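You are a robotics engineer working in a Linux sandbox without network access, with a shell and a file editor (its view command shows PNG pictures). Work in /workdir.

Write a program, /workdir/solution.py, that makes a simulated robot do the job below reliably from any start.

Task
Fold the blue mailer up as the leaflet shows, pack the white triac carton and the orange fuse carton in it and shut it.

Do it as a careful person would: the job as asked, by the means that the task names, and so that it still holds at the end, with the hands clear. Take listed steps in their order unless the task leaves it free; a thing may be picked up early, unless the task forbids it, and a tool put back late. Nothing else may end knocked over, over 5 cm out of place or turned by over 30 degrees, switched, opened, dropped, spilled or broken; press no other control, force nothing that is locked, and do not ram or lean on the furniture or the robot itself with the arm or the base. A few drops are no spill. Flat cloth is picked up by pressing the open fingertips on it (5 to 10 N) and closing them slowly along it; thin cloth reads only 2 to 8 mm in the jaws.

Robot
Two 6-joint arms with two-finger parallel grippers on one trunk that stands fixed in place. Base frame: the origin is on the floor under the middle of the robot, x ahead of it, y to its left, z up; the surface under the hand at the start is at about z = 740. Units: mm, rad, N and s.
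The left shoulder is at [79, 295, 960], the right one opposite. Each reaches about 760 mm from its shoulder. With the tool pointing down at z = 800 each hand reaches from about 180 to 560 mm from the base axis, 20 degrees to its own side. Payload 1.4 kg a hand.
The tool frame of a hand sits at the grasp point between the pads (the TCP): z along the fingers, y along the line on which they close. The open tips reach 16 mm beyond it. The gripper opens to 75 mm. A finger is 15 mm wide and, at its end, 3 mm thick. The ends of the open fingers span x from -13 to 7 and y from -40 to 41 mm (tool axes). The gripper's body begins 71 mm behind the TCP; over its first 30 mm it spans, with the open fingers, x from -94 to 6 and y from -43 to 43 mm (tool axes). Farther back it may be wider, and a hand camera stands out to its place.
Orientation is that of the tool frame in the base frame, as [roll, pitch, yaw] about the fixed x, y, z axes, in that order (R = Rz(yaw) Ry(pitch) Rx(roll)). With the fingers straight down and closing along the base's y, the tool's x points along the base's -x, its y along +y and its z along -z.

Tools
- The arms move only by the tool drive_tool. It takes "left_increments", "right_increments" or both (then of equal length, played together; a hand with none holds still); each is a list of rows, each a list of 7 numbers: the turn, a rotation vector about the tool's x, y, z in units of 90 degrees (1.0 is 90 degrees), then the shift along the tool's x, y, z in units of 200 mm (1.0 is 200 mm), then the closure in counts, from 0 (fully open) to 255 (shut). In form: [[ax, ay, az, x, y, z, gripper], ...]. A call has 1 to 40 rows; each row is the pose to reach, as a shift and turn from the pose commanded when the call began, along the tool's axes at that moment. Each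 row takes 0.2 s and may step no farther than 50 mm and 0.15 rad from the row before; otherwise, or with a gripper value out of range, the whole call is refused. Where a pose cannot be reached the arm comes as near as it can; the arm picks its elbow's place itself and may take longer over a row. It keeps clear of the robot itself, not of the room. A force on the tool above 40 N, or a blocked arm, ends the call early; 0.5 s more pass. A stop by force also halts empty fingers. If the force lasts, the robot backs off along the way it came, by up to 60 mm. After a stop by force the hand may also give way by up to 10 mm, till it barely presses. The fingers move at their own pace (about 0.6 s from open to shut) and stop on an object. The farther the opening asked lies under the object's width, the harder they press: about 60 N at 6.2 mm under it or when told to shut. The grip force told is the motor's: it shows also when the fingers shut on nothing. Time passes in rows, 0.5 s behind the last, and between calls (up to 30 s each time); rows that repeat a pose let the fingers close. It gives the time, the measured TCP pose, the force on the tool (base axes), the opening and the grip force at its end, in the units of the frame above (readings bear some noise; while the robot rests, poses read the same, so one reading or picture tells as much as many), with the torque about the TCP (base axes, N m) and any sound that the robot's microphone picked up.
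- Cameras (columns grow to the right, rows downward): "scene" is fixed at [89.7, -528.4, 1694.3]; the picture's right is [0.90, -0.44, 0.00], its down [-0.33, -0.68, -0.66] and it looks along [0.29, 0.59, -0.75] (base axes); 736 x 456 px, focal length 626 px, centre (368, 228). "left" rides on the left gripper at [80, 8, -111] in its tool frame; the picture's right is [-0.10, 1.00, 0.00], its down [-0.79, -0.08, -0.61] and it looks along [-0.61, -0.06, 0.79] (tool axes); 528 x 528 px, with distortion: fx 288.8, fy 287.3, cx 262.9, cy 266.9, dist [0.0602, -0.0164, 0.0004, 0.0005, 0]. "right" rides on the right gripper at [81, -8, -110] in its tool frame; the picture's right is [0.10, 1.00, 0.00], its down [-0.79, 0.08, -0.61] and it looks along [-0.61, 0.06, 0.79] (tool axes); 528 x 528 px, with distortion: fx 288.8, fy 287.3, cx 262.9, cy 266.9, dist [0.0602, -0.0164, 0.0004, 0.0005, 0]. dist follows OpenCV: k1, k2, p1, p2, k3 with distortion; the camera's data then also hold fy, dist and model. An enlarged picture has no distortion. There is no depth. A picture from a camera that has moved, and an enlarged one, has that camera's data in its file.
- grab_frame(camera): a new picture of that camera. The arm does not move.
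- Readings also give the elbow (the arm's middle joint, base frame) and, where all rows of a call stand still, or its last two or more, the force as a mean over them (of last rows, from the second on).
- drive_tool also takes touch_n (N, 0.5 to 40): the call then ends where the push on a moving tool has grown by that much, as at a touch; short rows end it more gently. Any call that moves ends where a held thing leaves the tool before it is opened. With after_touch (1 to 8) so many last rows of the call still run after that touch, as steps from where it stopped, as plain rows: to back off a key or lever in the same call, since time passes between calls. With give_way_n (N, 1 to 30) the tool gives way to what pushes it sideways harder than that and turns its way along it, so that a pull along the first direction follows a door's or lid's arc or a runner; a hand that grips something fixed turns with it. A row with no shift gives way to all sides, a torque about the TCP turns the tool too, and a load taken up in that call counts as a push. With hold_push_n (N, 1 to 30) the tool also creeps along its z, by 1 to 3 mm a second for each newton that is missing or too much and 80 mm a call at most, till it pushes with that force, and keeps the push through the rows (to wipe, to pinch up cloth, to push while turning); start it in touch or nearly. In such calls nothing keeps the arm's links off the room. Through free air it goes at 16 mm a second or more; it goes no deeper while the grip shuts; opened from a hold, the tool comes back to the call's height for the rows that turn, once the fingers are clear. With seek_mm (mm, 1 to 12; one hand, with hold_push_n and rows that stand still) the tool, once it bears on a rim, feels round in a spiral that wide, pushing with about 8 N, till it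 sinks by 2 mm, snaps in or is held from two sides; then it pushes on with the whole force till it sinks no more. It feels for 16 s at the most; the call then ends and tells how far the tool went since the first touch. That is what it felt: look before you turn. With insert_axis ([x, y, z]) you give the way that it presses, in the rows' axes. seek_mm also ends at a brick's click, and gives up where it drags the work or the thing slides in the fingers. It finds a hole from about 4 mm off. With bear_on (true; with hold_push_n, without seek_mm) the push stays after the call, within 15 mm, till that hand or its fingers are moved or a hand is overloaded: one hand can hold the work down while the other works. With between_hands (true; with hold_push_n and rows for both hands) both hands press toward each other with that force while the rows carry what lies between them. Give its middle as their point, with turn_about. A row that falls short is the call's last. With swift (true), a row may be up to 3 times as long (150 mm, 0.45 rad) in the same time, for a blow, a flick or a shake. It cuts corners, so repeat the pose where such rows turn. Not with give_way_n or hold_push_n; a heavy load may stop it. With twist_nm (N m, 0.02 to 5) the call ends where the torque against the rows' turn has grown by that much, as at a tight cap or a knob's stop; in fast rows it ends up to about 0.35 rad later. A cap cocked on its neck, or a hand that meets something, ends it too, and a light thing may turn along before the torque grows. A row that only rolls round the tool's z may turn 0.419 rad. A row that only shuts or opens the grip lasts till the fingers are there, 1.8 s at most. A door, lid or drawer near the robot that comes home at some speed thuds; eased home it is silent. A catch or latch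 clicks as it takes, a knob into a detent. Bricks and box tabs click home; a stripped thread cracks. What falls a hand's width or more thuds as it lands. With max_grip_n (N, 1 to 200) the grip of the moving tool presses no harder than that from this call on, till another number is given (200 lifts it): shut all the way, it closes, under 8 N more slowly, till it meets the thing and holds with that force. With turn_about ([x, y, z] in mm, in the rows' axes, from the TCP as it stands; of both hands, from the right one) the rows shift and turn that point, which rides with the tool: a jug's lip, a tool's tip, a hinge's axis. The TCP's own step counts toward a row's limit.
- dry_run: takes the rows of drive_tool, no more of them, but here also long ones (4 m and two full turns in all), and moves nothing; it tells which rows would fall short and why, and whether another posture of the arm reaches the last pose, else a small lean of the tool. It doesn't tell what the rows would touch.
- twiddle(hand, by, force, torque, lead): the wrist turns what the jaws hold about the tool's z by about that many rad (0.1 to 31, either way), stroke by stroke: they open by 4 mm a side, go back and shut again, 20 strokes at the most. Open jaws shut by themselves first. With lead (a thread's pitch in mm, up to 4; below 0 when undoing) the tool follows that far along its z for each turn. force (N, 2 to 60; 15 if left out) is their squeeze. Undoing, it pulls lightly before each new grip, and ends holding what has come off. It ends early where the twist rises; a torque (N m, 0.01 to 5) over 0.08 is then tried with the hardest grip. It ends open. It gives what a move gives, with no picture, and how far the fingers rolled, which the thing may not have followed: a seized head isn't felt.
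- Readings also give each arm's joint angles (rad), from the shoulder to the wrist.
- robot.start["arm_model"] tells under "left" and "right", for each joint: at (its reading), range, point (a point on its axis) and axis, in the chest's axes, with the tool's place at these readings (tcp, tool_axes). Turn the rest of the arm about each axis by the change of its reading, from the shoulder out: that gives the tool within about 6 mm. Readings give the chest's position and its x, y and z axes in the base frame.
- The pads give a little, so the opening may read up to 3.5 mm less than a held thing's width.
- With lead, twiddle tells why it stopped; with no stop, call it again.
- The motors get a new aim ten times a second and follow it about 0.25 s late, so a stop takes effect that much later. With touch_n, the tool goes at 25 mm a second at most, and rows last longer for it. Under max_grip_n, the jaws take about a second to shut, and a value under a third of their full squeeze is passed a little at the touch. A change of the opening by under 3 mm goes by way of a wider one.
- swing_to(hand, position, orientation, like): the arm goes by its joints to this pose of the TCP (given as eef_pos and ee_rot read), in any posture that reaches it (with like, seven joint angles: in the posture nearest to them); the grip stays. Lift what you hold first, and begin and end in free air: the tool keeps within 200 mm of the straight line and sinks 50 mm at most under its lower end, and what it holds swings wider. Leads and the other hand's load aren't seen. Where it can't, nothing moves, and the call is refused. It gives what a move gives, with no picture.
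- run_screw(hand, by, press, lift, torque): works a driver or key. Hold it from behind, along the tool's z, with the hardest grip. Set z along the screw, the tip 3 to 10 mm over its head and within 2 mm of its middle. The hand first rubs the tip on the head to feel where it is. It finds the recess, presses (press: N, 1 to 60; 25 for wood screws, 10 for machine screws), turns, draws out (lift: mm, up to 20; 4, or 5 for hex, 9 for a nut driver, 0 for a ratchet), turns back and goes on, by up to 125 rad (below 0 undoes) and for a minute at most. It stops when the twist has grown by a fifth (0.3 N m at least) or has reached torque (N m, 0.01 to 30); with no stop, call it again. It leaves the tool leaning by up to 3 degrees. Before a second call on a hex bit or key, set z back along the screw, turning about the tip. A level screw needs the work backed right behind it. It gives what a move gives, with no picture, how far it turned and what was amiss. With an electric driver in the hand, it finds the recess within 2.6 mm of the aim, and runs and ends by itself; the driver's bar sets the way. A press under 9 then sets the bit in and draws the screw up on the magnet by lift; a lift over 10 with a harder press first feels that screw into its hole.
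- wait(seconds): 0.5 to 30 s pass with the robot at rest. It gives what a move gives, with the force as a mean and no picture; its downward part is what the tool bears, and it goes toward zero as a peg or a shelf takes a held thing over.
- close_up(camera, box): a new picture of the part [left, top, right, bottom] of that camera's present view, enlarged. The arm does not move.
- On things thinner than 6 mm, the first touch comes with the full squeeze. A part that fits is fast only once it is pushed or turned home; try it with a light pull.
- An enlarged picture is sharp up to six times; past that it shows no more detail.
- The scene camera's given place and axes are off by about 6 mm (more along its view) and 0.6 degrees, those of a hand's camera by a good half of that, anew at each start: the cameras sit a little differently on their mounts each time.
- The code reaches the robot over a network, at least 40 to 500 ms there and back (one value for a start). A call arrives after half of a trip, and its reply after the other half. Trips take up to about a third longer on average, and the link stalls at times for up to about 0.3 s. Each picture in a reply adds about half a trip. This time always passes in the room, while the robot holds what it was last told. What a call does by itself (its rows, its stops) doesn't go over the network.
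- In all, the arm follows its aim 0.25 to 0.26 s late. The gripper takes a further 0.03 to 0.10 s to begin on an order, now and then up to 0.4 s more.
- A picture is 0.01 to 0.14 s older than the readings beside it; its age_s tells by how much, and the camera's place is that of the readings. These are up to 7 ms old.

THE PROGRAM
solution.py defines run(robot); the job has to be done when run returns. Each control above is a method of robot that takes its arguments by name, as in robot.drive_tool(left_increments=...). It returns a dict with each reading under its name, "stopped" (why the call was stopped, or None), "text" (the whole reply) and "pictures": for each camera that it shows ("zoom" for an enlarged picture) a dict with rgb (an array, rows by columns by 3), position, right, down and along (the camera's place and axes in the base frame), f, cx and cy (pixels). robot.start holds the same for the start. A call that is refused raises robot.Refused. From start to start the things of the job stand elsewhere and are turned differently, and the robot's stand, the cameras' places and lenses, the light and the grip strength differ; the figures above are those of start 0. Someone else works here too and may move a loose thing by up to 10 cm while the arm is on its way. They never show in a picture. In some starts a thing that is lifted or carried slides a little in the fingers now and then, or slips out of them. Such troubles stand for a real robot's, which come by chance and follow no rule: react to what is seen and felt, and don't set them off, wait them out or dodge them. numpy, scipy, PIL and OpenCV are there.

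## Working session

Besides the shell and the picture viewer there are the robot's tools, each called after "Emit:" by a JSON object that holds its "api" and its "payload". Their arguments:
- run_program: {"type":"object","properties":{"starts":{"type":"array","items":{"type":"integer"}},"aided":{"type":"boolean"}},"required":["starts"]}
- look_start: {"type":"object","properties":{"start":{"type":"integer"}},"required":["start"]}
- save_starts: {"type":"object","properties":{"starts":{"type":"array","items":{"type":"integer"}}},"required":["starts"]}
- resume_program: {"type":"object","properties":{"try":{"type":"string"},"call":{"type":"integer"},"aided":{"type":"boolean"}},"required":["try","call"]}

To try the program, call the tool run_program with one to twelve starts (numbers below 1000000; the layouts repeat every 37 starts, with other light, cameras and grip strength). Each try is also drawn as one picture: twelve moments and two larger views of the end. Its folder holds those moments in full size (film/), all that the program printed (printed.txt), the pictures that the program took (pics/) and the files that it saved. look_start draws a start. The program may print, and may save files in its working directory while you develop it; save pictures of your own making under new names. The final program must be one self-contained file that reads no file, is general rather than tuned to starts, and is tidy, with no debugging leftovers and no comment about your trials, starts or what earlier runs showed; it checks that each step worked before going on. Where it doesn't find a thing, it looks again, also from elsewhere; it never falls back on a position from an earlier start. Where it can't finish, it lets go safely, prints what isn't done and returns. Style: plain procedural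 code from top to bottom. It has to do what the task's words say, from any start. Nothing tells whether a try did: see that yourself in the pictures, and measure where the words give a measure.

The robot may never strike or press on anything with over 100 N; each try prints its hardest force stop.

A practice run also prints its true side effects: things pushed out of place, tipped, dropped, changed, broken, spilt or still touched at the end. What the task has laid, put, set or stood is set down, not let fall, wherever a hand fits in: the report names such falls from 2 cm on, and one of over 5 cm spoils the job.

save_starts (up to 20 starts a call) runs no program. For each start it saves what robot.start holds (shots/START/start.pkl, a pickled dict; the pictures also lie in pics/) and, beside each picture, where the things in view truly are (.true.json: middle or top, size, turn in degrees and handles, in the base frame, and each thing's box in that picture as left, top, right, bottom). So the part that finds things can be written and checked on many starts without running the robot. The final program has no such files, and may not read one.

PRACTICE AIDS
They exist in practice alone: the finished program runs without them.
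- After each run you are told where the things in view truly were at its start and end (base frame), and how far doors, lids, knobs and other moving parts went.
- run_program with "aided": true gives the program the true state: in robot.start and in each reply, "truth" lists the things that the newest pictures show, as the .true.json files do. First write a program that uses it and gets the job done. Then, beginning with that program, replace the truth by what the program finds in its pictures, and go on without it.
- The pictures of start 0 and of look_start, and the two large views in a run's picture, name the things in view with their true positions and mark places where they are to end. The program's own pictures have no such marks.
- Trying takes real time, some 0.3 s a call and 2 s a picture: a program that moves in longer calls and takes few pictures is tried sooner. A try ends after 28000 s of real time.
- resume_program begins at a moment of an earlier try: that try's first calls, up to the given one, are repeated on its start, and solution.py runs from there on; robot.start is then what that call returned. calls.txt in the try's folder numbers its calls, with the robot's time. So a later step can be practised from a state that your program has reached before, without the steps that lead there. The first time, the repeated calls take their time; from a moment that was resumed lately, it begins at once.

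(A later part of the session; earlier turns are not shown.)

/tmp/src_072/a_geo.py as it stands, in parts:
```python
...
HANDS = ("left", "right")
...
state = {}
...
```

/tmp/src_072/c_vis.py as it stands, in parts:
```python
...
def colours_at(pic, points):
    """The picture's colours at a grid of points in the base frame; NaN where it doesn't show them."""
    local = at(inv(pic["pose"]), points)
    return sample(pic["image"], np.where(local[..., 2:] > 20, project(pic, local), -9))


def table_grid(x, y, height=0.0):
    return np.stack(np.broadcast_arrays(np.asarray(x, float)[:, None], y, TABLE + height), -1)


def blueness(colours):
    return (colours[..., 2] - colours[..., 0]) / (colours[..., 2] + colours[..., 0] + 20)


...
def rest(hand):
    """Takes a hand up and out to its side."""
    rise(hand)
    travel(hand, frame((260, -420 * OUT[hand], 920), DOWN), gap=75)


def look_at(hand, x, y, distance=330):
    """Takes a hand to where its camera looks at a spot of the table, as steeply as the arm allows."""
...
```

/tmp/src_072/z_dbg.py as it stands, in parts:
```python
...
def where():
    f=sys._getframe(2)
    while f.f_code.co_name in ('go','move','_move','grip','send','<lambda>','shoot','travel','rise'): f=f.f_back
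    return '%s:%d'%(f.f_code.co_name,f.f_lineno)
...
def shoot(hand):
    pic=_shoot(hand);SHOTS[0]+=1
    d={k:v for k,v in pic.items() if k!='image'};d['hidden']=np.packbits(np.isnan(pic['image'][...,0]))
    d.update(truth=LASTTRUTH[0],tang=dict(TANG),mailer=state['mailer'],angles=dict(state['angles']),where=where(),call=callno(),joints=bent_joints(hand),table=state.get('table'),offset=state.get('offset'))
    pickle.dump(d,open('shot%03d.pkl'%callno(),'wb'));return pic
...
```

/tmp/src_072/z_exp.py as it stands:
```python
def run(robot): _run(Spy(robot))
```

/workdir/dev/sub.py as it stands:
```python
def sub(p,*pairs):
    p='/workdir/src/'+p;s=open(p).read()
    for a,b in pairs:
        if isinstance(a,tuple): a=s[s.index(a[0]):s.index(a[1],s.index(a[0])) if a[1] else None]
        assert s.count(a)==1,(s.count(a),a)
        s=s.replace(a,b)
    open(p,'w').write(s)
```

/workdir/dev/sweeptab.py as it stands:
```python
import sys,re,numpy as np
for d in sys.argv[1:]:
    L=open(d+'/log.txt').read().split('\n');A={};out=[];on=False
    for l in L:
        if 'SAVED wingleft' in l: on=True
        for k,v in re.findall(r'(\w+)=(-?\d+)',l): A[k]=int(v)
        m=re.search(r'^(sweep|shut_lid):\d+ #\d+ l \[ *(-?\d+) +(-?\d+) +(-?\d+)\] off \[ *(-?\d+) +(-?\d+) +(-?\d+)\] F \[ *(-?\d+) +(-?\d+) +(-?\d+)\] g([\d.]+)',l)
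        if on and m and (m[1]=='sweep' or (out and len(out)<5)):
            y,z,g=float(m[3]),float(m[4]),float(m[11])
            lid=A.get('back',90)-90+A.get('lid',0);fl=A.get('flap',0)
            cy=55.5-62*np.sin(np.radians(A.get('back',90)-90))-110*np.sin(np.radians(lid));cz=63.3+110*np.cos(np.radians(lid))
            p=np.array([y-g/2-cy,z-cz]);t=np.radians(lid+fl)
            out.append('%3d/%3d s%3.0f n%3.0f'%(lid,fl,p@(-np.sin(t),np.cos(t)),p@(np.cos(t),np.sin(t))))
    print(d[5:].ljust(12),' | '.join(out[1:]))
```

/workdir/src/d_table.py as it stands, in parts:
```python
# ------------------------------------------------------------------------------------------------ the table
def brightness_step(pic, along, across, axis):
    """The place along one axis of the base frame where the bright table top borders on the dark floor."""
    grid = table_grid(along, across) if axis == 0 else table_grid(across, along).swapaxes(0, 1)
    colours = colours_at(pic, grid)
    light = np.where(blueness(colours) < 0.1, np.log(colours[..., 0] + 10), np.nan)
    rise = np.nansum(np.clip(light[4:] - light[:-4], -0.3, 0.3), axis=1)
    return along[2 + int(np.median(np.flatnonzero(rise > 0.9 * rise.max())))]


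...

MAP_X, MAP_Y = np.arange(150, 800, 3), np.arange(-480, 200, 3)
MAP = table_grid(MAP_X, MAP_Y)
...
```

View /tmp/a.png

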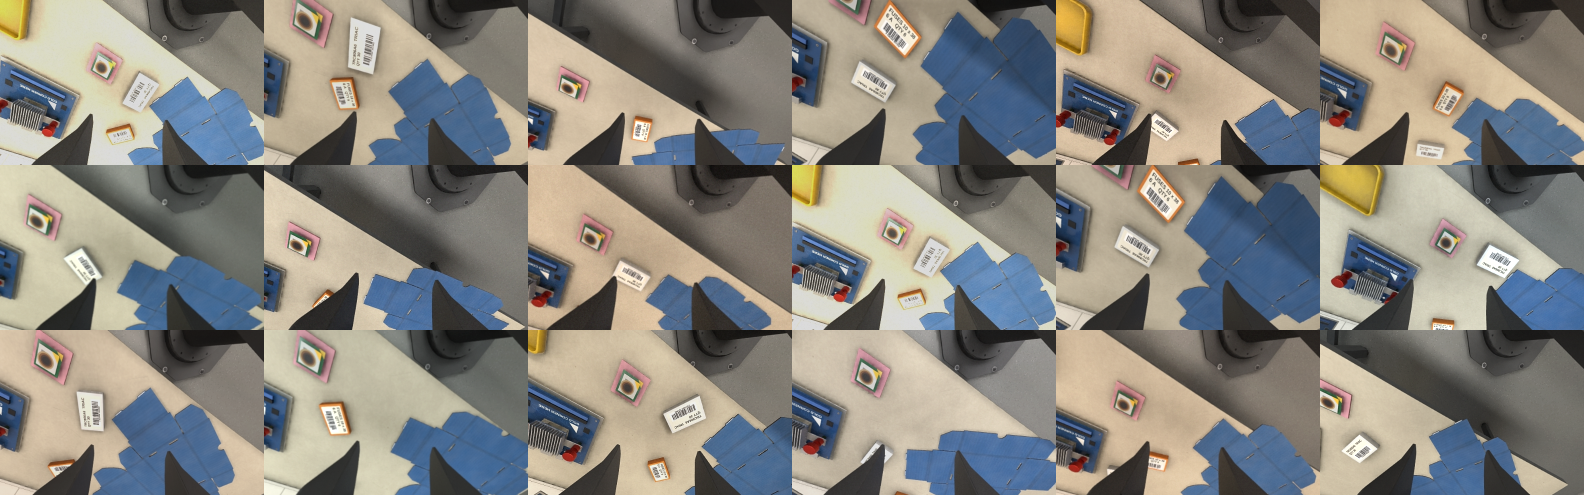

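```bash
cd /workdir && python3 - <<'E'
exec(open('dev/sub.py').read())
sub('d_table.py',(('def brightness_step','MAP_X, MAP_Y'),'''def brightness_step(pics, along, across, axis):
    """The place along one axis of the base frame where the bright table top borders on the dark floor."""
    grid = table_grid(along, across) if axis == 0 else table_grid(across, along).swapaxes(0, 1)
    colours = np.hstack([colours_at(pic, grid) for pic in pics])
    light = np.where(blueness(colours) < 0.1, np.log(colours[..., 0] + 10), np.nan)
    rise = np.nansum(np.clip(light[4:] - light[:-4], -0.3, 0.3), axis=1)
    return along[2 + int(np.median(np.flatnonzero(rise > 0.9 * rise.max())))]


def find_table():
    """Measures the table's front edge and left end."""
    pics = {hand: [] for hand in HANDS}
    for hand, spots in (("left", ((400, 360), (340, 330))), ("right", ((280, -200), (330, -170)))):
        for x, y in spots:
            look_at(hand, x, y)
            pics[hand].append(shoot(hand))
        rest(hand)
    front = brightness_step(pics["right"], np.arange(150, 450, 2), np.arange(-350, 50, 4), 0)
    state["table"] = front, brightness_step(pics["left"], np.arange(600, 200, -2), np.arange(front, front + 250, 4), 1)


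'''))
E
awk '/SAVED packed/{f=1} f' runs/073_start81/log.txt | cut -c1-200 | grep -v "^view_box\|^stand_by" | sed -n '1,28p;60,125p'; ls runs/073_start81/film | tail -3
```

```text
SAVED packed call 396 t 806.0
hold_front:1783 #397 l [-117  -58   99] off [ 0  0 -1] F [0 0 1] g26.1/0 
hold_front:1784 #398 l [-48 -58  79] off [-1  0 -1] F [ 1  0 -1] g26.1/0 
hold_front:1785 #399 l [-27 -58  29] off [ 0  0 -1] F [0 0 0] g26.1/0 
hold_front:1786 #400 l [-27 -58  28] off [ 0  0 -2] F [-1  0  1] g2.1/50 white[398, 153, 752, -178, 0]
hold_front:1787 #401 l [-29 -58  26] off [-2  0 -4] F [-1  0 -8] g2.1/51 
pinch_and_turn:1830 #402 r [156  46 171] off [ 0 -1  0] F [0 0 0] g39.9/0 
pinch_and_turn:1831 #403 r [143  61 157] off [ 1 -1  1] F [0 0 0] g39.9/0 
pinch_and_turn:1832 #404 r [108  60 121] off [ 2 -1  0] F [0 0 0] g39.9/0 
pinch_and_turn:1833 #405 r [108  62 120] off [ 2  1 -1] F [0 0 0] g2.1/51 
pinch_and_turn:1837 #406 r [105  51 121] off [2 1 0] F [0 0 0] g2.1/51 Rwing=26
pinch_and_turn:1837 #407 r [ 89  38 121] off [2 1 0] F [ 0 -1  1] g2.1/51 Rwing=75
pinch_and_turn:1837 #408 r [102  46 121] off [2 1 0] F [0 0 0] g2.1/51 Rwing=42
pinch_and_turn:1839 #409 r [102  46 121] off [2 1 0] F [0 0 0] g30.0/0 Rwing=37
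pinch_and_turn:1840 #410 r [131  17 167] off [0 0 2] F [0 0 0] g30.0/0 
sweep:1860 #411 r [125  63 120] off [ 1  0 -1] F [-1  0 -1] g20.1/0 
sweep:1861 #412 r [109  49 120] off [-1 -4 -1] F [-1 -1  0] g40.5/0 lid=3 Rwing=63
sweep:1862 #413 r [ 85  50 122] off [1 2 1] F [-3  0 -1] g49.5/0 lid=-0 Rwing=100
sweep:1863 #414 r [ 68  62 122] off [10  8  1] F [-5  2 -2] g39.0/1 blue[396, 123, 741, -85, 0] lid=-5 Rwing=120 orange[401, 86, 752, 5, 0] white[400, 156, 752, -176, 0]
fold_wing:1873 #415 r [ 65  68 122] off [18 13  1] F [-7  1 -3] g19.8/3 blue[397, 125, 741, -84, 0] lid=-1 Rwing=136 orange[403, 88, 752, 5, 0] white[400, 158, 752, -175, 0]
fold_wing:1874 #416 r [108  50 120] off [ 0  1 -1] F [0 0 0] g47.1/0 Rwing=77
fold_wing:1875 #417 r [170  -1 150] off [ 0 -1  0] F [ 0  0 -1] g47.1/0 
leave_front:1792 #418 l [-29 -56  28] off [-2  2 -2] F [ 0 -1  0] g2.1/52 blue[396, 124, 742, -86, 0]
leave_front:1793 #419 l [-29 -57  28] off [-2  1 -2] F [ 1  0 -1] g26.1/0 orange[401, 87, 752, 4, 0]
draw_back:1386 #420 l [-157  -49  109] off [ 0 -1 -1] F [0 0 1] g26.1/0 
  MEASURE #423 r True moved [5.7 3.2 1.6] {'Rwing': 91} err [-1.1  2.8  0.1]
SAVED wingright call 424 t 860.8
hold_front:1783 #425 r [117 -60  99] off [ 0 -2 -1] F [1 0 1] g26.1/0 lid=1
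pinch_and_turn:1831 #459 l [-53  70 231] off [ 0  0 -1] F [0 0 1] g39.9/0 
pinch_and_turn:1832 #460 l [-19  70 195] off [1 2 0] F [0 0 0] g39.9/0 
pinch_and_turn:1833 #461 l [-19  69 194] off [ 1  2 -1] F [0 0 0] g2.1/50 
pinch_and_turn:1837 #462 l [-20  28 188] off [ 0 -3 -2] F [ 1  2 -1] g2.1/51 lid=14 flap=23
pinch_and_turn:1837 #463 l [-19  45 184] off [ 1  1 -1] F [-2 -3  2] g2.1/51 lid=2 flap=59
pinch_and_turn:1837 #464 l [-20  83 169] off [0 1 1] F [0 2 0] g2.1/51 back=83 lid=-15 flap=100
pinch_and_turn:1837 #465 l [-21  52 187] off [-1  2  0] F [0 0 0] g2.1/51 lid=2 flap=52 orange[402, 88, 752, 4, 0]
pinch_and_turn:1839 #466 l [-22  52 187] off [-2  2  0] F [0 0 0] g30.0/0 
pinch_and_turn:1840 #467 l [-60  17 219] off [0 0 2] F [0 0 0] g30.0/0 
sweep:1860 #468 l [ 13  65 218] off [1 0 8] F [ 1  0 -2] g27.0/0 
sweep:1861 #469 l [ 12  33 188] off [ 0  0 -2] F [ 0 -1 -1] g43.8/0 blue[392, 124, 741, -87, 0] lid=11 flap=70 orange[397, 88, 752, 3, 0] white[397, 158, 752, -177, 0]
sweep:1862 #470 l [ 12  36 173] off [0 1 2] F [ 1  1 -4] g48.0/0 lid=9 flap=94
sweep:1863 #471 l [ 12  51 163] off [ 0 -1  5] F [ 1  1 -4] g45.3/0 lid=2 flap=112
shut_lid:1933 #472 l [ 12  37 158] off [-2 -1  2] F [ 1  1 -5] g35.4/1 lid=6 flap=115
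      est [  4.   1.  92. 115.  36.   0.] [130.5 -40.2   0.1]
shut_lid:1933 #473 l [ 13  25 152] off [-1  2  2] F [ 1  0 -4] g35.7/1 back=85 lid=13 flap=120
      est [ 14.   9.  89. 119.  38.   1.] [130.6 -40.2   0.1]
shut_lid:1933 #474 l [ 13   2 140] off [-1 -6 -3] F [ 0 -1 -4] g35.7/2 back=91 lid=18 flap=124
      est [ 24.  26.  86. 116.  36.   1.] [130.6 -40.2   0.1]
   NOTE #475 ['stopped in row 2 (left hand): the held thing left the tool; the commanded pose is now the measured one']
shut_lid:1933 #476 l [ 14  -3 135] off [0 1 2] F [ 1  1 -6] g35.1/2 lid=22 flap=129
      est [ 34.  30.  87. 120.  38.   2.] [131.2 -40.5  -0.1]
shut_lid:1933 #477 l [ 15  -5 132] off [ 1 11 11] F [ 1  0 -7] g36.0/4 blue[392, 124, 743, -87, 1] lid=24 Rinner=94 Rwing=78 Rtop=85 flap=136
      est [ 44.  31.  89. 124.  41.   1.] [131.  -40.6   0. ]
shut_lid:1933 #478 l [ 15  -8 133] off [ 1 10  9] F [ 1  0 -6] g36.0/3 Rwing=80 orange[396, 87, 754, 3, 2] white[396, 157, 754, -177, 2]
      est [ 44.  32.  91. 120.  39.  -2.] [131.  -40.6   0. ]
shut_lid:1933 #479 l [ 15 -13 127] off [ 1 15 17] F [ 2  1 -6] g36.3/5 lid=30 Rinner=90 Rwing=83 Rtop=91 flap=139
      est [ 54.  36.  92. 123.  41.  -3.] [131.  -40.6   0. ]
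shut_lid:1933 #480 l [ 16 -15 128] off [ 2 20 26] F [ 2  1 -7] g36.3/5 blue[391, 124, 745, -87, 3] Rinner=86 Rtop=95 flap=143 white[395, 157, 756, -177, 3]
      est [ 61.  37.  96. 124.  40.  -6.] [131.  -40.6   0. ]
   NOTE #481 ['stopped in row 2 (left hand): the held thing left the tool; the commanded pose is now the measured one']
shut_lid:1933 #482 l [ 12 -36  92] off [-2  1 -1] F [ 1  2 -5] g35.7/2 blue[391, 124, 741, -87, 0] lid=58 Rwing=88 flap=125 orange[396, 87, 752, 3, 0] white[396, 157, 752, -177, 0]
      est [ 66.  63.  89. 112.  35.  -6.] [130.5 -39.9   0. ]
shut_lid:1933 #483 l [ 12 -39  79] off [-2 -2 -5] F [ 1  2 -4] g36.3/2 lid=68 flap=122
      est [ 71.  72.  87. 109.  34.  -3.] [130.4 -40.   -0. ]
shut_lid:1933 #484 l [ 12 -35  78] off [-2 -2 -5] F [ 0  1 -2] g36.3/2 blue[396, 124, 741, -86, 0] orange[401, 87, 752, 4, 0] white[400, 158, 752, -176, 0]
      est [ 71.  72.  82. 116.  35.   0.] [130.4 -39.9  -0. ]
shut_lid:1943 #485 l [ 16 -50  89] off [2 3 1] F [-1 -2  1] g59.7/0 flap=102
shut_lid:1945 #486 l [ 16 -54  74] off [ 2  2 -1] F [-1 -1  0] g59.7/1 lid=80 flap=97
shut_lid:1945 #487 l [ 16 -56  59] off [ 2  1 -3] F [-2 -2  1] g59.7/1 lid=91 flap=88
shut_lid:1945 #488 l [ 15 -56  57] off [ 1  1 -5] F [-3 -2 -3] g59.7/0 
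shut_lid:1947 #490 l [ 15 -57  67] off [ 1 -1 -2] F [-1 -1  4] g59.7/0 lid=88 flap=91
shut_lid:1948 #491 l [ 14 -57 128] off [ 0 -1 -1] F [-1  0  2] g59.7/0 
draw_back:1386 #492 r [167 -11 122] off [-1 -1 -2] F [1 0 2] g0.0/38 
  MEASURE #497 l True moved [-2.   0.5 -0.1] {'lid': 103} err [1.6 2.2 0.1]
The mailer is folded, packed and shut.
let_go:1974 #499 l [-220  -21  129] off [ 0 -1 -1] F [0 0 1] g74.7/0 
let_go:1975 #500 l [-220  -21  129] off [ 0 -1 -1] F [0 0 1] g74.7/0 
let_go:1976 #501 l [-220  -21  129] off [ 0 -1 -1] F [0 0 1] g74.7/0 
let_go:1974 #502 r [222 -21 128] off [ 2 -3 -2] F [0 0 1] g0.0/38 
let_go:1975 #503 r [222 -21 128] off [ 2 -3 -2] F [0 0 1] g20.1/0 
let_go:1976 #504 r [222 -21 128] off [ 2 -3 -2] F [0 0 1] g20.1/0 
rest:688 #505 l [-306 -117  164] off [ 0 -2  0] F [0 0 1] g74.7/0 
rest:688 #506 r [ 533 -164  165] off [0 0 1] F [ 0  0 -2] g75.0/0 
09_750s.png
10_877s.png
11_1001s.png
```

```bash
cd /workdir && awk '/SAVED wingleft/{f=1} f' runs/073_start81/log.txt | cut -c1-200 | head -12; for d in runs/07[23]_start*; do echo "${d#runs/} $(awk '/SAVED wingleft/{f=1} f' $d/log.txt | grep -m3 -E 'hold_top|press_down' | tail -2 | sed 's/[a-z_]*:[0-9]* #[0-9]* r //; s/g0.0\/[0-9]*//' | tr '\n' '|' | cut -c1-130) $(grep ' est ' $d/log.txt | sed -n '1p;$p' | sed 's/.*\] \[/[/' | tr '\n' ' ')"; done; python3 dev/sweeptab.py runs/073_start* | cut -c1-220
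```

```text
SAVED wingleft call 452 t 914.9
hold_top:1801 #453 r [138 -12 116] off [ 0 -2  2] F [0 0 1] g0.0/38 lid=-1
hold_top:1802 #454 r [88 -1 77] off [ 0 -1  3] F [0 0 0] g0.0/38 
press_down:1379 #455 r [88  0 72] off [-1  0  2] F [0 0 0] g0.0/38 
press_down:1380 #456 r [94 -6 58] off [ 6 -6 -6] F [  0   0 -15] g0.0/38 
fold_flap:1887 #457 l [-130   20  246] off [ 0  0 -4] F [0 0 1] g75.0/0 
pinch_and_turn:1830 #458 l [-66  55 245] off [ 1 -1 -1] F [-1  0  1] g39.9/0 
pinch_and_turn:1831 #459 l [-53  70 231] off [ 0  0 -1] F [0 0 1] g39.9/0 
pinch_and_turn:1832 #460 l [-19  70 195] off [1 2 0] F [0 0 0] g39.9/0 
pinch_and_turn:1833 #461 l [-19  69 194] off [ 1  2 -1] F [0 0 0] g2.1/50 
pinch_and_turn:1837 #462 l [-20  28 188] off [ 0 -3 -2] F [ 1  2 -1] g2.1/51 lid=14 flap=23
pinch_and_turn:1837 #463 l [-19  45 184] off [ 1  1 -1] F [-2 -3  2] g2.1/51 lid=2 flap=59
072_start37  
072_start40 [87  0 72] off [-1  0 -2] F [1 0 1]  |[89 -1 69] off [ 0 -1 -1] F [0 0 1]  | [89.9 -5.9 60.5] [89.9 -6.  60.5] 
072_start41 [88 -1 74] off [ 0 -1  0] F [0 0 0]  |[87  1 72] off [-1  1  2] F [0 0 0]  | [89.4 -3.4 61.8] [89.2 -3.4 61.7] 
072_start42 [89 -2 73] off [ 1 -2 -1] F [0 0 0]  |[87 -1 69] off [ 0 -1 -1] F [0 0 1]  | [88.1 -2.2 62.1] [87.9 -2.2 62.1] 
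072_start45  
072_start49 [89 -2 75] off [ 1 -2  1] F [0 0 0]  |[88 -1 70] off [ 1 -1  0] F [0 0 0]  | [89.7 -2.3 61.2] [89.6 -2.4 61.2] 
072_start50 [88 -2 74] off [ 0 -2  0] F [0 0 0]  |[87  0 69] off [ 0  0 -1] F [1 0 1]  | [89.1 -1.7 61.3] [89.1 -1.7 61.3] 
072_start51  
072_start52 [88 -2 73] off [ 0 -2 -1] F [1 0 1]  |[88 -1 67] off [-1 -1 -3] F [1 0 1]  | [89.7 -5.2 60.3] [89.4 -5.2 60.3] 
072_start53  
072_start54 [88 -1 74] off [ 0 -1  0] F [0 0 0]  |[87 -1 70] off [-1 -1  0] F [1 0 1]  | [89.6 -3.8 60.1] [89.6 -3.9 60.1] 
072_start55 [88 -2 75] off [ 0 -2  1] F [0 0 0]  |[87  0 71] off [-1  0  1] F [1 0 0]  | [90.  -2.4 61.3] [89.8 -2.4 61.3] 
073_start37 [89 -2 74] off [ 1 -2  0] F [0 0 0]  |[88 -1 69] off [ 1 -1 -1] F [0 0 0]  | [90.3 -2.7 60.5] [90.3 -2.8 60.4] 
073_start45  
073_start51 [89 -1 73] off [ 1 -1 -1] F [0 0 0]  |[87  1 69] off [ 0  1 -1] F [0 0 0]  | [88.3 -3.5 60.5] [88.3 -3.6 60.5] 
073_start53 [89 -1 73] off [ 1 -1 -1] F [0 0 0]  |[87 -1 69] off [ 0 -1 -1] F [1 0 1]  | [88.2 -6.6 59.1] [88.3 -6.8 59.1] 
073_start75 [87 -1 74] off [-1 -1  0] F [1 0 1]  |[88 -2 67] off [-1 -2 -3] F [1 0 1]  | [88.4 -4.9 60.9] [88.2 -5.1 60.8] 
073_start76 [88  0 73] off [ 0  0 -1] F [0 0 0]  |[87  1 69] off [-1  1 -1] F [1 0 1]  | [87.7 -4.4 61. ] [87.7 -4.5 61. ] 
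073_start80 [90 -2 73] off [ 2 -2 -1] F [0 0 0]  |[87 -1 70] off [ 0 -1  0] F [0 0 0]  | [87.9 -5.4 61.2] [87.8 -5.4 61.2] 
073_start81 [88 -1 77] off [ 0 -1  3] F [0 0 0]  |[88  0 72] off [-1  0  2] F [0 0 0]  | [130.5 -40.2   0.1] [130.4 -39.9  -0. ] 
073_start83 [88  0 73] off [ 0  0 -1] F [0 0 0]  |[88  0 70] off [0 0 0] F [0 0 0]  | [91.  -4.4 59.8] [91.1 -4.4 59.8] 
073_start84 [88 -2 74] off [ 0 -2  0] F [0 0 0]  |[89 -2 69] off [ 1 -2 -1] F [0 0 0]  | [90.2 -3.7 60.1] [90.1 -3.7 60.2] 
073_start85 [89 -1 73] off [ 1 -1 -1] F [ 0  0 -1]  |[87  0 70] off [-1  0  0] F [0 0 0]  | [89.7 -0.2 61.7] [89.3  0.  61.6] 
073_start93 [89  0 74] off [1 0 0] F [0 0 0]  |[87  2 71] off [0 2 1] F [0 0 0]  | [88.3 -3.6 60.3] [88.3 -3.7 60.4] 
073_start37    7/ 68 s 40 n  4 |   6/ 92 s 37 n  4 |  -2/109 s 38 n  2 |   3/114 s 38 n  2
073_start45  
073_start51    8/ 68 s 38 n  7 |   8/ 91 s 34 n  4 |  -1/109 s 37 n  0 |   3/112 s 36 n  1
073_start53    7/ 67 s 39 n  6 |   7/ 91 s 35 n  4 |  -2/112 s 38 n  2 |   1/114 s 38 n  2
073_start75    6/ 70 s 42 n  4 |   6/ 93 s 39 n  5 |  -2/113 s 39 n  2 |   0/113 s 40 n  2
073_start76    7/ 66 s 39 n  4 |   7/ 91 s 36 n  4 |  -2/111 s 38 n  1 |   3/114 s 38 n  1
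073_start80    8/ 68 s 40 n  6 |   8/ 91 s 36 n  4 |  -2/111 s 39 n  1 |   3/113 s 38 n  2
073_start81    4/ 70 s 47 n  2 |   2/ 94 s 47 n  5 |  -5/112 s 45 n  4 |  -1/115 s 48 n  5
073_start83    7/ 70 s 40 n  6 |   7/ 94 s 36 n  5 |  -1/112 s 37 n  2 |   3/116 s 39 n  3
073_start84    7/ 67 s 39 n  5 |   7/ 92 s 36 n  5 |  -1/111 s 37 n  1 |   1/111 s 37 n  1
073_start85    8/ 65 s 36 n  6 |   8/ 91 s 32 n  4 |   0/109 s 33 n -0 |   3/109 s 33 n -1
073_start93    6/ 72 s 41 n  6 |   6/ 93 s 38 n  4 |  -2/113 s 39 n  2 |   0/113 s 40 n  2
```

View /workdir/runs/073_start81/film.png

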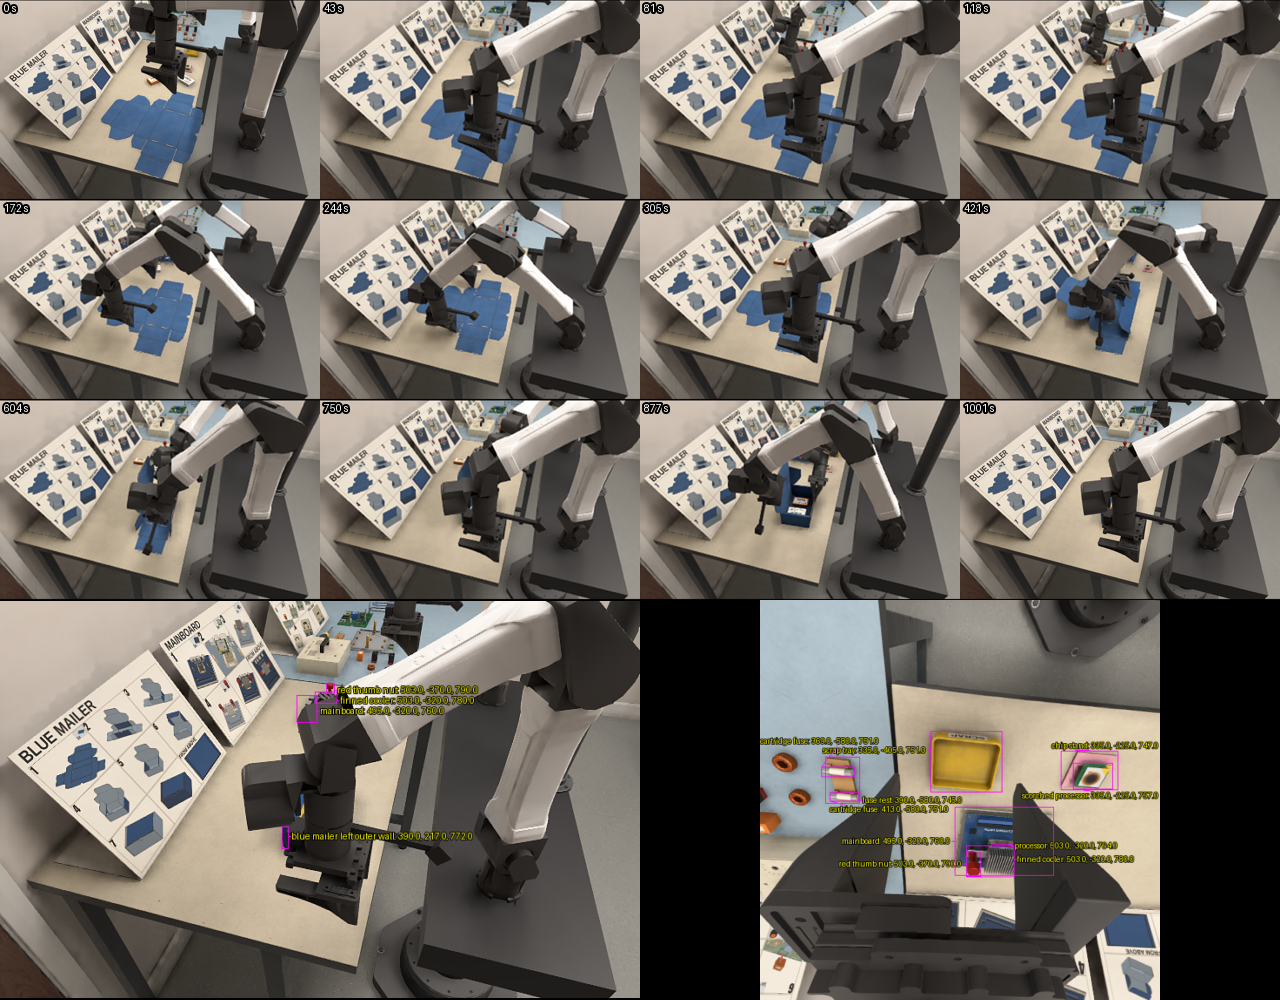

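```bash
cd /workdir; ls; wc -l src/*.py; cat build.sh
```

```text
build.sh
dev
last.sh
mont.py
pics
runs
shots
solution.py
src
start0
  258 src/a_geo.py
  228 src/b_mot.py
  275 src/c_vis.py
  128 src/d_table.py
  315 src/e_lay.py
  133 src/f_box.py
  373 src/g_fold.py
  255 src/h_shut.py
   28 src/i_run.py
   99 src/z_dbg.py
    1 src/z_exp.py
 2093 total
#!/bin/bash
cd /workdir; if [ "$1" = final ]; then cat src/[a-y]_*.py > solution.py; else cat src/[a-y]_*.py src/z_dbg.py src/z_exp.py > solution.py; fi; python3 -c "import solution"
```

```bash
cd /workdir; cat src/h_shut.py src/i_run.py
```

```text
# ------------------------------------------------------------------------------------------------ packing
def packing_pose(x, y=4, heading=0):
    """The pose of the hand that holds a carton at this place on the box's floor."""
    return tool((x + GRIP_OFFSET * sin(heading), y - GRIP_OFFSET * cos(heading), CARD + 7), (0, -30), heading)


def put_inside(name, x):
    T = packing_pose(x)
    set_down(name, T)
    T = state["aim"]["right"]
    go("right", shifted(T, (0, -15, 55)), tool((30, -35, 120), (0, -30)))
    grip("right", 75)


def carry_in(name, x):
    """Picks a carton up, lifts it over the side wall and sets it down in the box."""
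    if pick_up(name, lambda carton: packing_grasp(carton, state["mailer"])) is None:
        return
    way = ((190, -12, 40), (140, -12, 70), (44, -12, 70), (35, -4, 36), (x, 0, 28 if x > 0 or state["inside"] else 14))
    if carry(name, *(shifted(packing_pose(0), shift) for shift in way)):
        return put_inside(name, x)
    rise("right")
    grip("right", 75, max_grip_n=200)


def move_aside(name):
    """Takes a carton from the middle of the box's floor to its side."""
    x, y, heading = state["inside"][name]
    T = packing_pose(x, y, heading)
    travel("right", shifted(T, (0, -15, 85)), gap=2 * CARTONS[name][1] + 18)
    if take(name, T):
        carry(name, above(T, 10))
    put_inside(name, np.copysign(35, x))


def look_inside():
    """Finds the cartons that lie flat on the box's floor: their x, y and heading in the mailer's frame."""
    grid = table_grid(np.arange(-80, 69), np.arange(-37, 51), CARD + CARTON_HEIGHT - TABLE).swapaxes(0, 1)
    pic = view_box("right", 150, -110, 260)
    colours, free = colours_at(pic, at(state["mailer"], grid)), np.ones(grid.shape[:2], np.uint8)
    bright = colours[..., 0] > 0.45 * np.nanpercentile(pic["image"][..., 0], 90)
    state["inside"] = {}
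    for name, mask in (("orange", blueness(colours) < -0.25), ("white", bright)):
        for contour in cv2.findContours(free * mask, cv2.RETR_EXTERNAL, cv2.CHAIN_APPROX_SIMPLE)[0]:
            outline = cv2.convexHull(contour)
            if cv2.contourArea(outline) > 2.6 * np.prod(CARTONS[name]):
                centre, _, angle = cv2.minAreaRect(outline)
                state["inside"][name] = (*(grid[0, 0, :2] + centre), (angle + 45) % 90 - 45)
                free = cv2.erode(cv2.fillConvexPoly(free, outline, 0), np.ones((7, 7), np.uint8))
    look("right")


def pack():
    rest("left")
    for _ in range(9):
        outside = [name for name in CARTONS if name not in state["inside"]]
        if not outside:
            return
        packed, (x, _, _) = next(iter(state["inside"].items()), (None, (32, 0, 0)))
        if abs(x) < 22:
            move_aside(packed)
        else:
            clear_cartons(outside[:1], state["mailer"])
            carry_in(outside[0], -np.copysign(35, x))
        look_inside()
    raise RuntimeError("the cartons could not be put in the box")


# ------------------------------------------------------------------------------------------------ wings, flap and lid
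def hold_front(hand):
    s, F = OUT[hand], panel_frames({"front": 87})["front"]
    T = pose(at(F, (27 * s, -85, CARD / 2)), along_panel(F, (0, 1), (s, 0), 47))
    travel(hand, shifted(T, (90 * s, 0, 70)), dwell=0, gap=26)
    go(hand, shifted(T, (20 * s, 0, 50)))
    go(hand, T, speed=90)
    grip(hand, 0, 3)
    go(hand, (T, (0, 0, -10)), speed=40)
    return pinching(hand)


def leave_front(hand):
    go(hand, state["aim"][hand], speed=60)
    grip(hand, 26, 3)
    draw_back(hand, (20 * OUT[hand], 0, 50), (130 * OUT[hand], 10, 80))


def hold_top(hand):
    """Pins the box with the fingertips on the top of a side wall. Tells whether they stayed on it."""
    s = OUT[hand]
    T = tool((88 * s, 0, 64), (36 * s, -10))
    travel(hand, shifted(T, (50 * s, -10, 50)), dwell=0, gap=0)
    go(hand, above(T, 10), dwell=2)
    off = (at(in_mailer(hand), TIP) - (88 * s, 0, 74)) * (1, 0, 0)
    press_down(hand, shifted(T, -off), 16, above(shifted(T, -off), 6))
    if at(in_mailer(hand), TIP)[2] > 52:
        return True
    T = true_pose(hand)
    go(hand, above(T, TABLE + 100 - at(T, TIP)[2]))
    look(hand)
    return False


def leave_top(hand):
    draw_back(hand, (80 * OUT[hand], -10, 60))


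def pinch_and_turn(hand, name, spot, slant, found, pinched, *stages):
    """Takes a panel that hangs on the lid between the fingers, pinches it, turns it through the stages and lets go.
    Each place on that way is a pair of the lid's angle and the panel's. Tells whether the pinch held."""
    def stop(lid, angle):
        within_wrist = min(angle, np.interp(lid, [0, 54], [80, 50]) - lid)
        F, G = (panel_frames({"back": 88, "lid": lid, name: a})[name] for a in (angle, within_wrist))
        pull = (0, np.clip(-0.15 * lid, 0, 3), 0)
        return pose(at(F, (*spot, CARD / 2)), along_panel(G, (0, -1), (OUT[hand], 0), slant)), pull

    def way(first, last):
        return [stop(*pair) for pair in np.linspace(first, last, int(np.abs(np.subtract(last, first)).max() / 10) + 2)]

    T = stop(*found)[0]
    travel(hand, shifted(backed_off(T, 70), (0, -15, 0)), dwell=0, gap=np.interp(found[0], [0, 40], [40, 75]))
    go(hand, backed_off(T, 50))
    go(hand, *way(found, pinched), speed=90)
    grip(hand, 0, 3)
    if not pinching(hand):
        return withdraw(hand)
    for first, last in zip((pinched, *stages), stages):
        go(hand, *way(first, last)[1:], speed=80, dwell=3)
    held = pinching(hand)
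    grip(hand, 30, 3)
    go(hand, backed_off(state["aim"][hand], 60))
    return held


def sweeping(hand, name, spot, slant, tilt, angle, force=0, clear=0, behind=9, give=0):
    """One fingertip on the outside of a panel that hangs on the lid, and the other finger behind the lid."""
    angles = {"back": 87 + min(give, 4), "lid": max(give - 4, 0), name: angle}
    frames = panel_frames(angles)
    R = along_panel(panel_frames({**angles, name: tilt})[name], (0, -1), (OUT[hand], 0), slant)
    tip = at(frames[name], (*spot, -clear - 1.8 * (angle < 90)))
    gap = max(at(inv(frames["lid"]), tip)[2] + behind, 0)
    return pose(tip, R, fingertip(R, frames["lid"][:3, 2], gap)), force * frames[name][:3, 2], gap


def sweep(hand, stop, start, peak, give=0):
    """Pushes a panel of the lid on from where it rests; the lid gives way forward by up to `give` meanwhile."""
    def pushing(angle):
        return stop(angle, 2, give=np.interp(angle, [start, start + 10, 90, 115], [0, give, give, 0]))

    T, _, gap = stop(start - 8, clear=10)
    go(hand, (backed_off(T, 45), NO_FORCE, gap), T)
    go(hand, stop(start, 1), pushing(start + 5), pushing(start + 15), speed=70)
    go(hand, *map(pushing, np.linspace(start + 15, 95, 3)[1:]), speed=70)
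    go(hand, *map(pushing, np.linspace(95, peak, 4)[1:]), speed=70)


def fold_wing(hand):
    """Breaks a wing's crease, then squeezes the wing against the lid, so that it comes to rest square."""
    s, name = OUT[hand], hand + " wing"
    stop = partial(sweeping, hand, name, (121 * s, 176), 62, 10)
    if hold_front(other(hand)) and (state["angles"][name] > 20 or pinch_and_turn(
            hand, name, (106 * s, 176), 45, (0, 0), (0, 0), (0, 27), (0, 75), (0, 42))):
        sweep(hand, stop, 40, 135)
        go(hand, stop(156, behind=0), speed=50, dwell=15)
        go(hand, *map(stop, (135, 115, 100, 85)), stop(80, clear=12), speed=90)
        go(hand, shifted(state["aim"][hand], (25 * s, 0, 0)), tool((170 * s, 0, 150), (45 * s, -15), 70 * s))
    leave_front(other(hand))
    stand_by(other(hand))
    look(hand, {name: 90})
    state["angles"][name] = min(state["angles"][name], 92)
    return state["angles"][name] > 68


def fold_flap():
    """Creases the flap as far as the wrist can turn, and further by leaning the lid back."""
    lid, flap = state["angles"]["lid"], state["angles"]["flap"]
    lean = np.interp(lid, [10, 50], [22, 36])
    travel("left", tool((-130, 20, 250), (-35, -10), -70), dwell=0)
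    if pinch_and_turn("left", "flap", (-20, 250), 42, (lid, flap), (min(lid, 22), min(flap, 35)), (10, 27), (0, 60),
                      (-lean, 80 + lean), (-2, 30 + lean)):
        state["angles"].update(lid=0, flap=30 + lean)
        return True
    look("left")
    return False


def lid_in_fingers():
    """The lid angle that the left hand's fingertips allow, how far along the lid they are, the flap's angle, and how
    far down the flap the other fingertip is."""
    T = in_mailer("left")
    on_flap, on_lid = sorted((at(T, (4, s * read_gap("left") / 2, TIP[2]))[1:] - (55.5, 63.3) for s in (-1, 1)),
                             key=lambda point: point[0])
    along = np.linalg.norm(on_lid)
    lid = np.degrees(np.arctan2(-on_lid[0], on_lid[1]) + np.arcsin(CARD / 2 / along))
    way = on_flap - 110 * np.array([-sin(lid), cos(lid)])
    down = np.linalg.norm(way)
    return lid, along, np.degrees(np.arctan2(-way[0], way[1]) + np.arcsin(min(CARD / 2 / down, 1))) % 360 - lid, down


def shut_lid():
    """The left hand folds the flap, and brings the lid down with the flap held under it, so that the flap goes in
    behind the front wall. Then it lets the flap go and presses the lid home."""
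    x, tucked = 12, 118

    def stop(lid, lean, flap, force, inward=0.0, deeper=0.0, along=None, gap=None):
        frames = panel_frames({"back": min(91, 87 + lid), "lid": max(lid - 4, 0), "flap": flap})
        outward, inside = frames["lid"][:3, 1:3].T
        R = along_panel(panel_frames({"back": 90, "lid": lean})["lid"], (0, -1), (-1, 0), 35)
        if along is None:
            across, on_flap = R[:, 1] * np.sign(R[:, 1] @ inside), at(frames["flap"], (x, 265.4, 0))
            gap = at(inv(frames["lid"]), on_flap)[2] / (across @ inside)
            tip = on_flap - gap * across - deeper * outward
        else:
            tip = at(frames["lid"], (x, 118.4 + along, 0))
        return pose(tip, R, fingertip(R, -inside, gap, 4)), force * inside - inward * outward, gap

    persist("the box could not be held down", hold_top, "right")
    persist("the flap could not be folded", fold_flap)
    sweep("left", partial(sweeping, "left", "flap", (x, 266), 35, 0), state["angles"]["flap"], 116, 8)
    deeper = harder = 0.0
    for aim, lean, force in ((4, -5, -0.5), (14, 3, 0.7), (24, 12, 1.6), (34, 21, 1.6), (44, 30, 1.2), (54, 38, 1),
                             (61, 43, 1), (66, 47, 1), (71, 50, 1), (75, 52, 1.2)):
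        for _ in range(3):
            go("left", stop(aim, lean, tucked, force + harder, 3, deeper), speed=50)
            lid, along, flap, down = lid_in_fingers()
            print("      est", np.round([aim, lid, along, flap, down, deeper]), at(in_mailer("right"), TIP))
            deeper = np.clip(deeper + 0.7 * np.radians(tucked - flap) * down, -6, 10)
            harder = np.clip(harder + 0.18 * (aim - lid), -2.5, 1.5)
            if abs(flap - tucked) < 6 and lid < aim + 5:
                break
        if lid > 67:
            break
    last = partial(stop, along=along, gap=60)
    go("left", last(73, 25, 104, 1.5, gap=36), last(74, 10, 101, 1.5, gap=44), last(75, 8, 101, 1.5), speed=50)
    for aim, force in ((84, 3), (93, 4), (93, 10)):
        go("left", last(aim, 8, 90, force), speed=50)
    pause(5)
    go("left", last(93, 8, 90, 0), last(88, 8, 90, 0), speed=40)
    go("left", above(state["aim"]["left"], 60), speed=60)
    leave_top("right")
    stand_by("right")
    state["angles"]["flap"] = 90
    look("left", {"lid": 90})
    if state["angles"]["lid"] > 82:
        return True
    state["angles"].update(lid=np.clip(state["angles"]["lid"] - 5, 48, 60), flap=65)
    return False


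def close_box():
    for hand in ("right", "left"):
        persist("the %s wing of the lid does not stay folded" % hand, fold_wing, hand)
        save("wing" + hand)
    persist("the lid does not stay shut", shut_lid)


# ------------------------------------------------------------------------------------------------ the job
def let_go():
    """Sets down a carton that is still held, frees the fingers and takes the hands away, last the one that holds down."""
    for name in CARTONS:
        if state["gap"]["right"] == 0 and holds(name):
            T = state["aim"]["right"]
            set_down(name, above(T, TABLE + 8 - at(T, TIP)[2]))
    for hand in sorted(HANDS, key=lambda hand: -state["force"][hand][2]):
        go(hand, state["aim"][hand], speed=60)
        grip(hand, min(read_gap(hand) + 20, 75), max_grip_n=200)
        rise(hand, 130)
    for hand in HANDS:
        rest(hand)


def run(robot):
    begin(robot)
    to_do = [("fold the mailer", fold_box), ("pack the cartons", pack), ("shut the lid", close_box)]
    try:
        while to_do:
            to_do[0][1]()
            to_do.pop(0)
        print("The mailer is folded, packed and shut.")
    except (RuntimeError, robot.Refused) as trouble:
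        print("Not done: %s (%s)." % (", ".join(name for name, _ in to_do), trouble))
    let_go()
```

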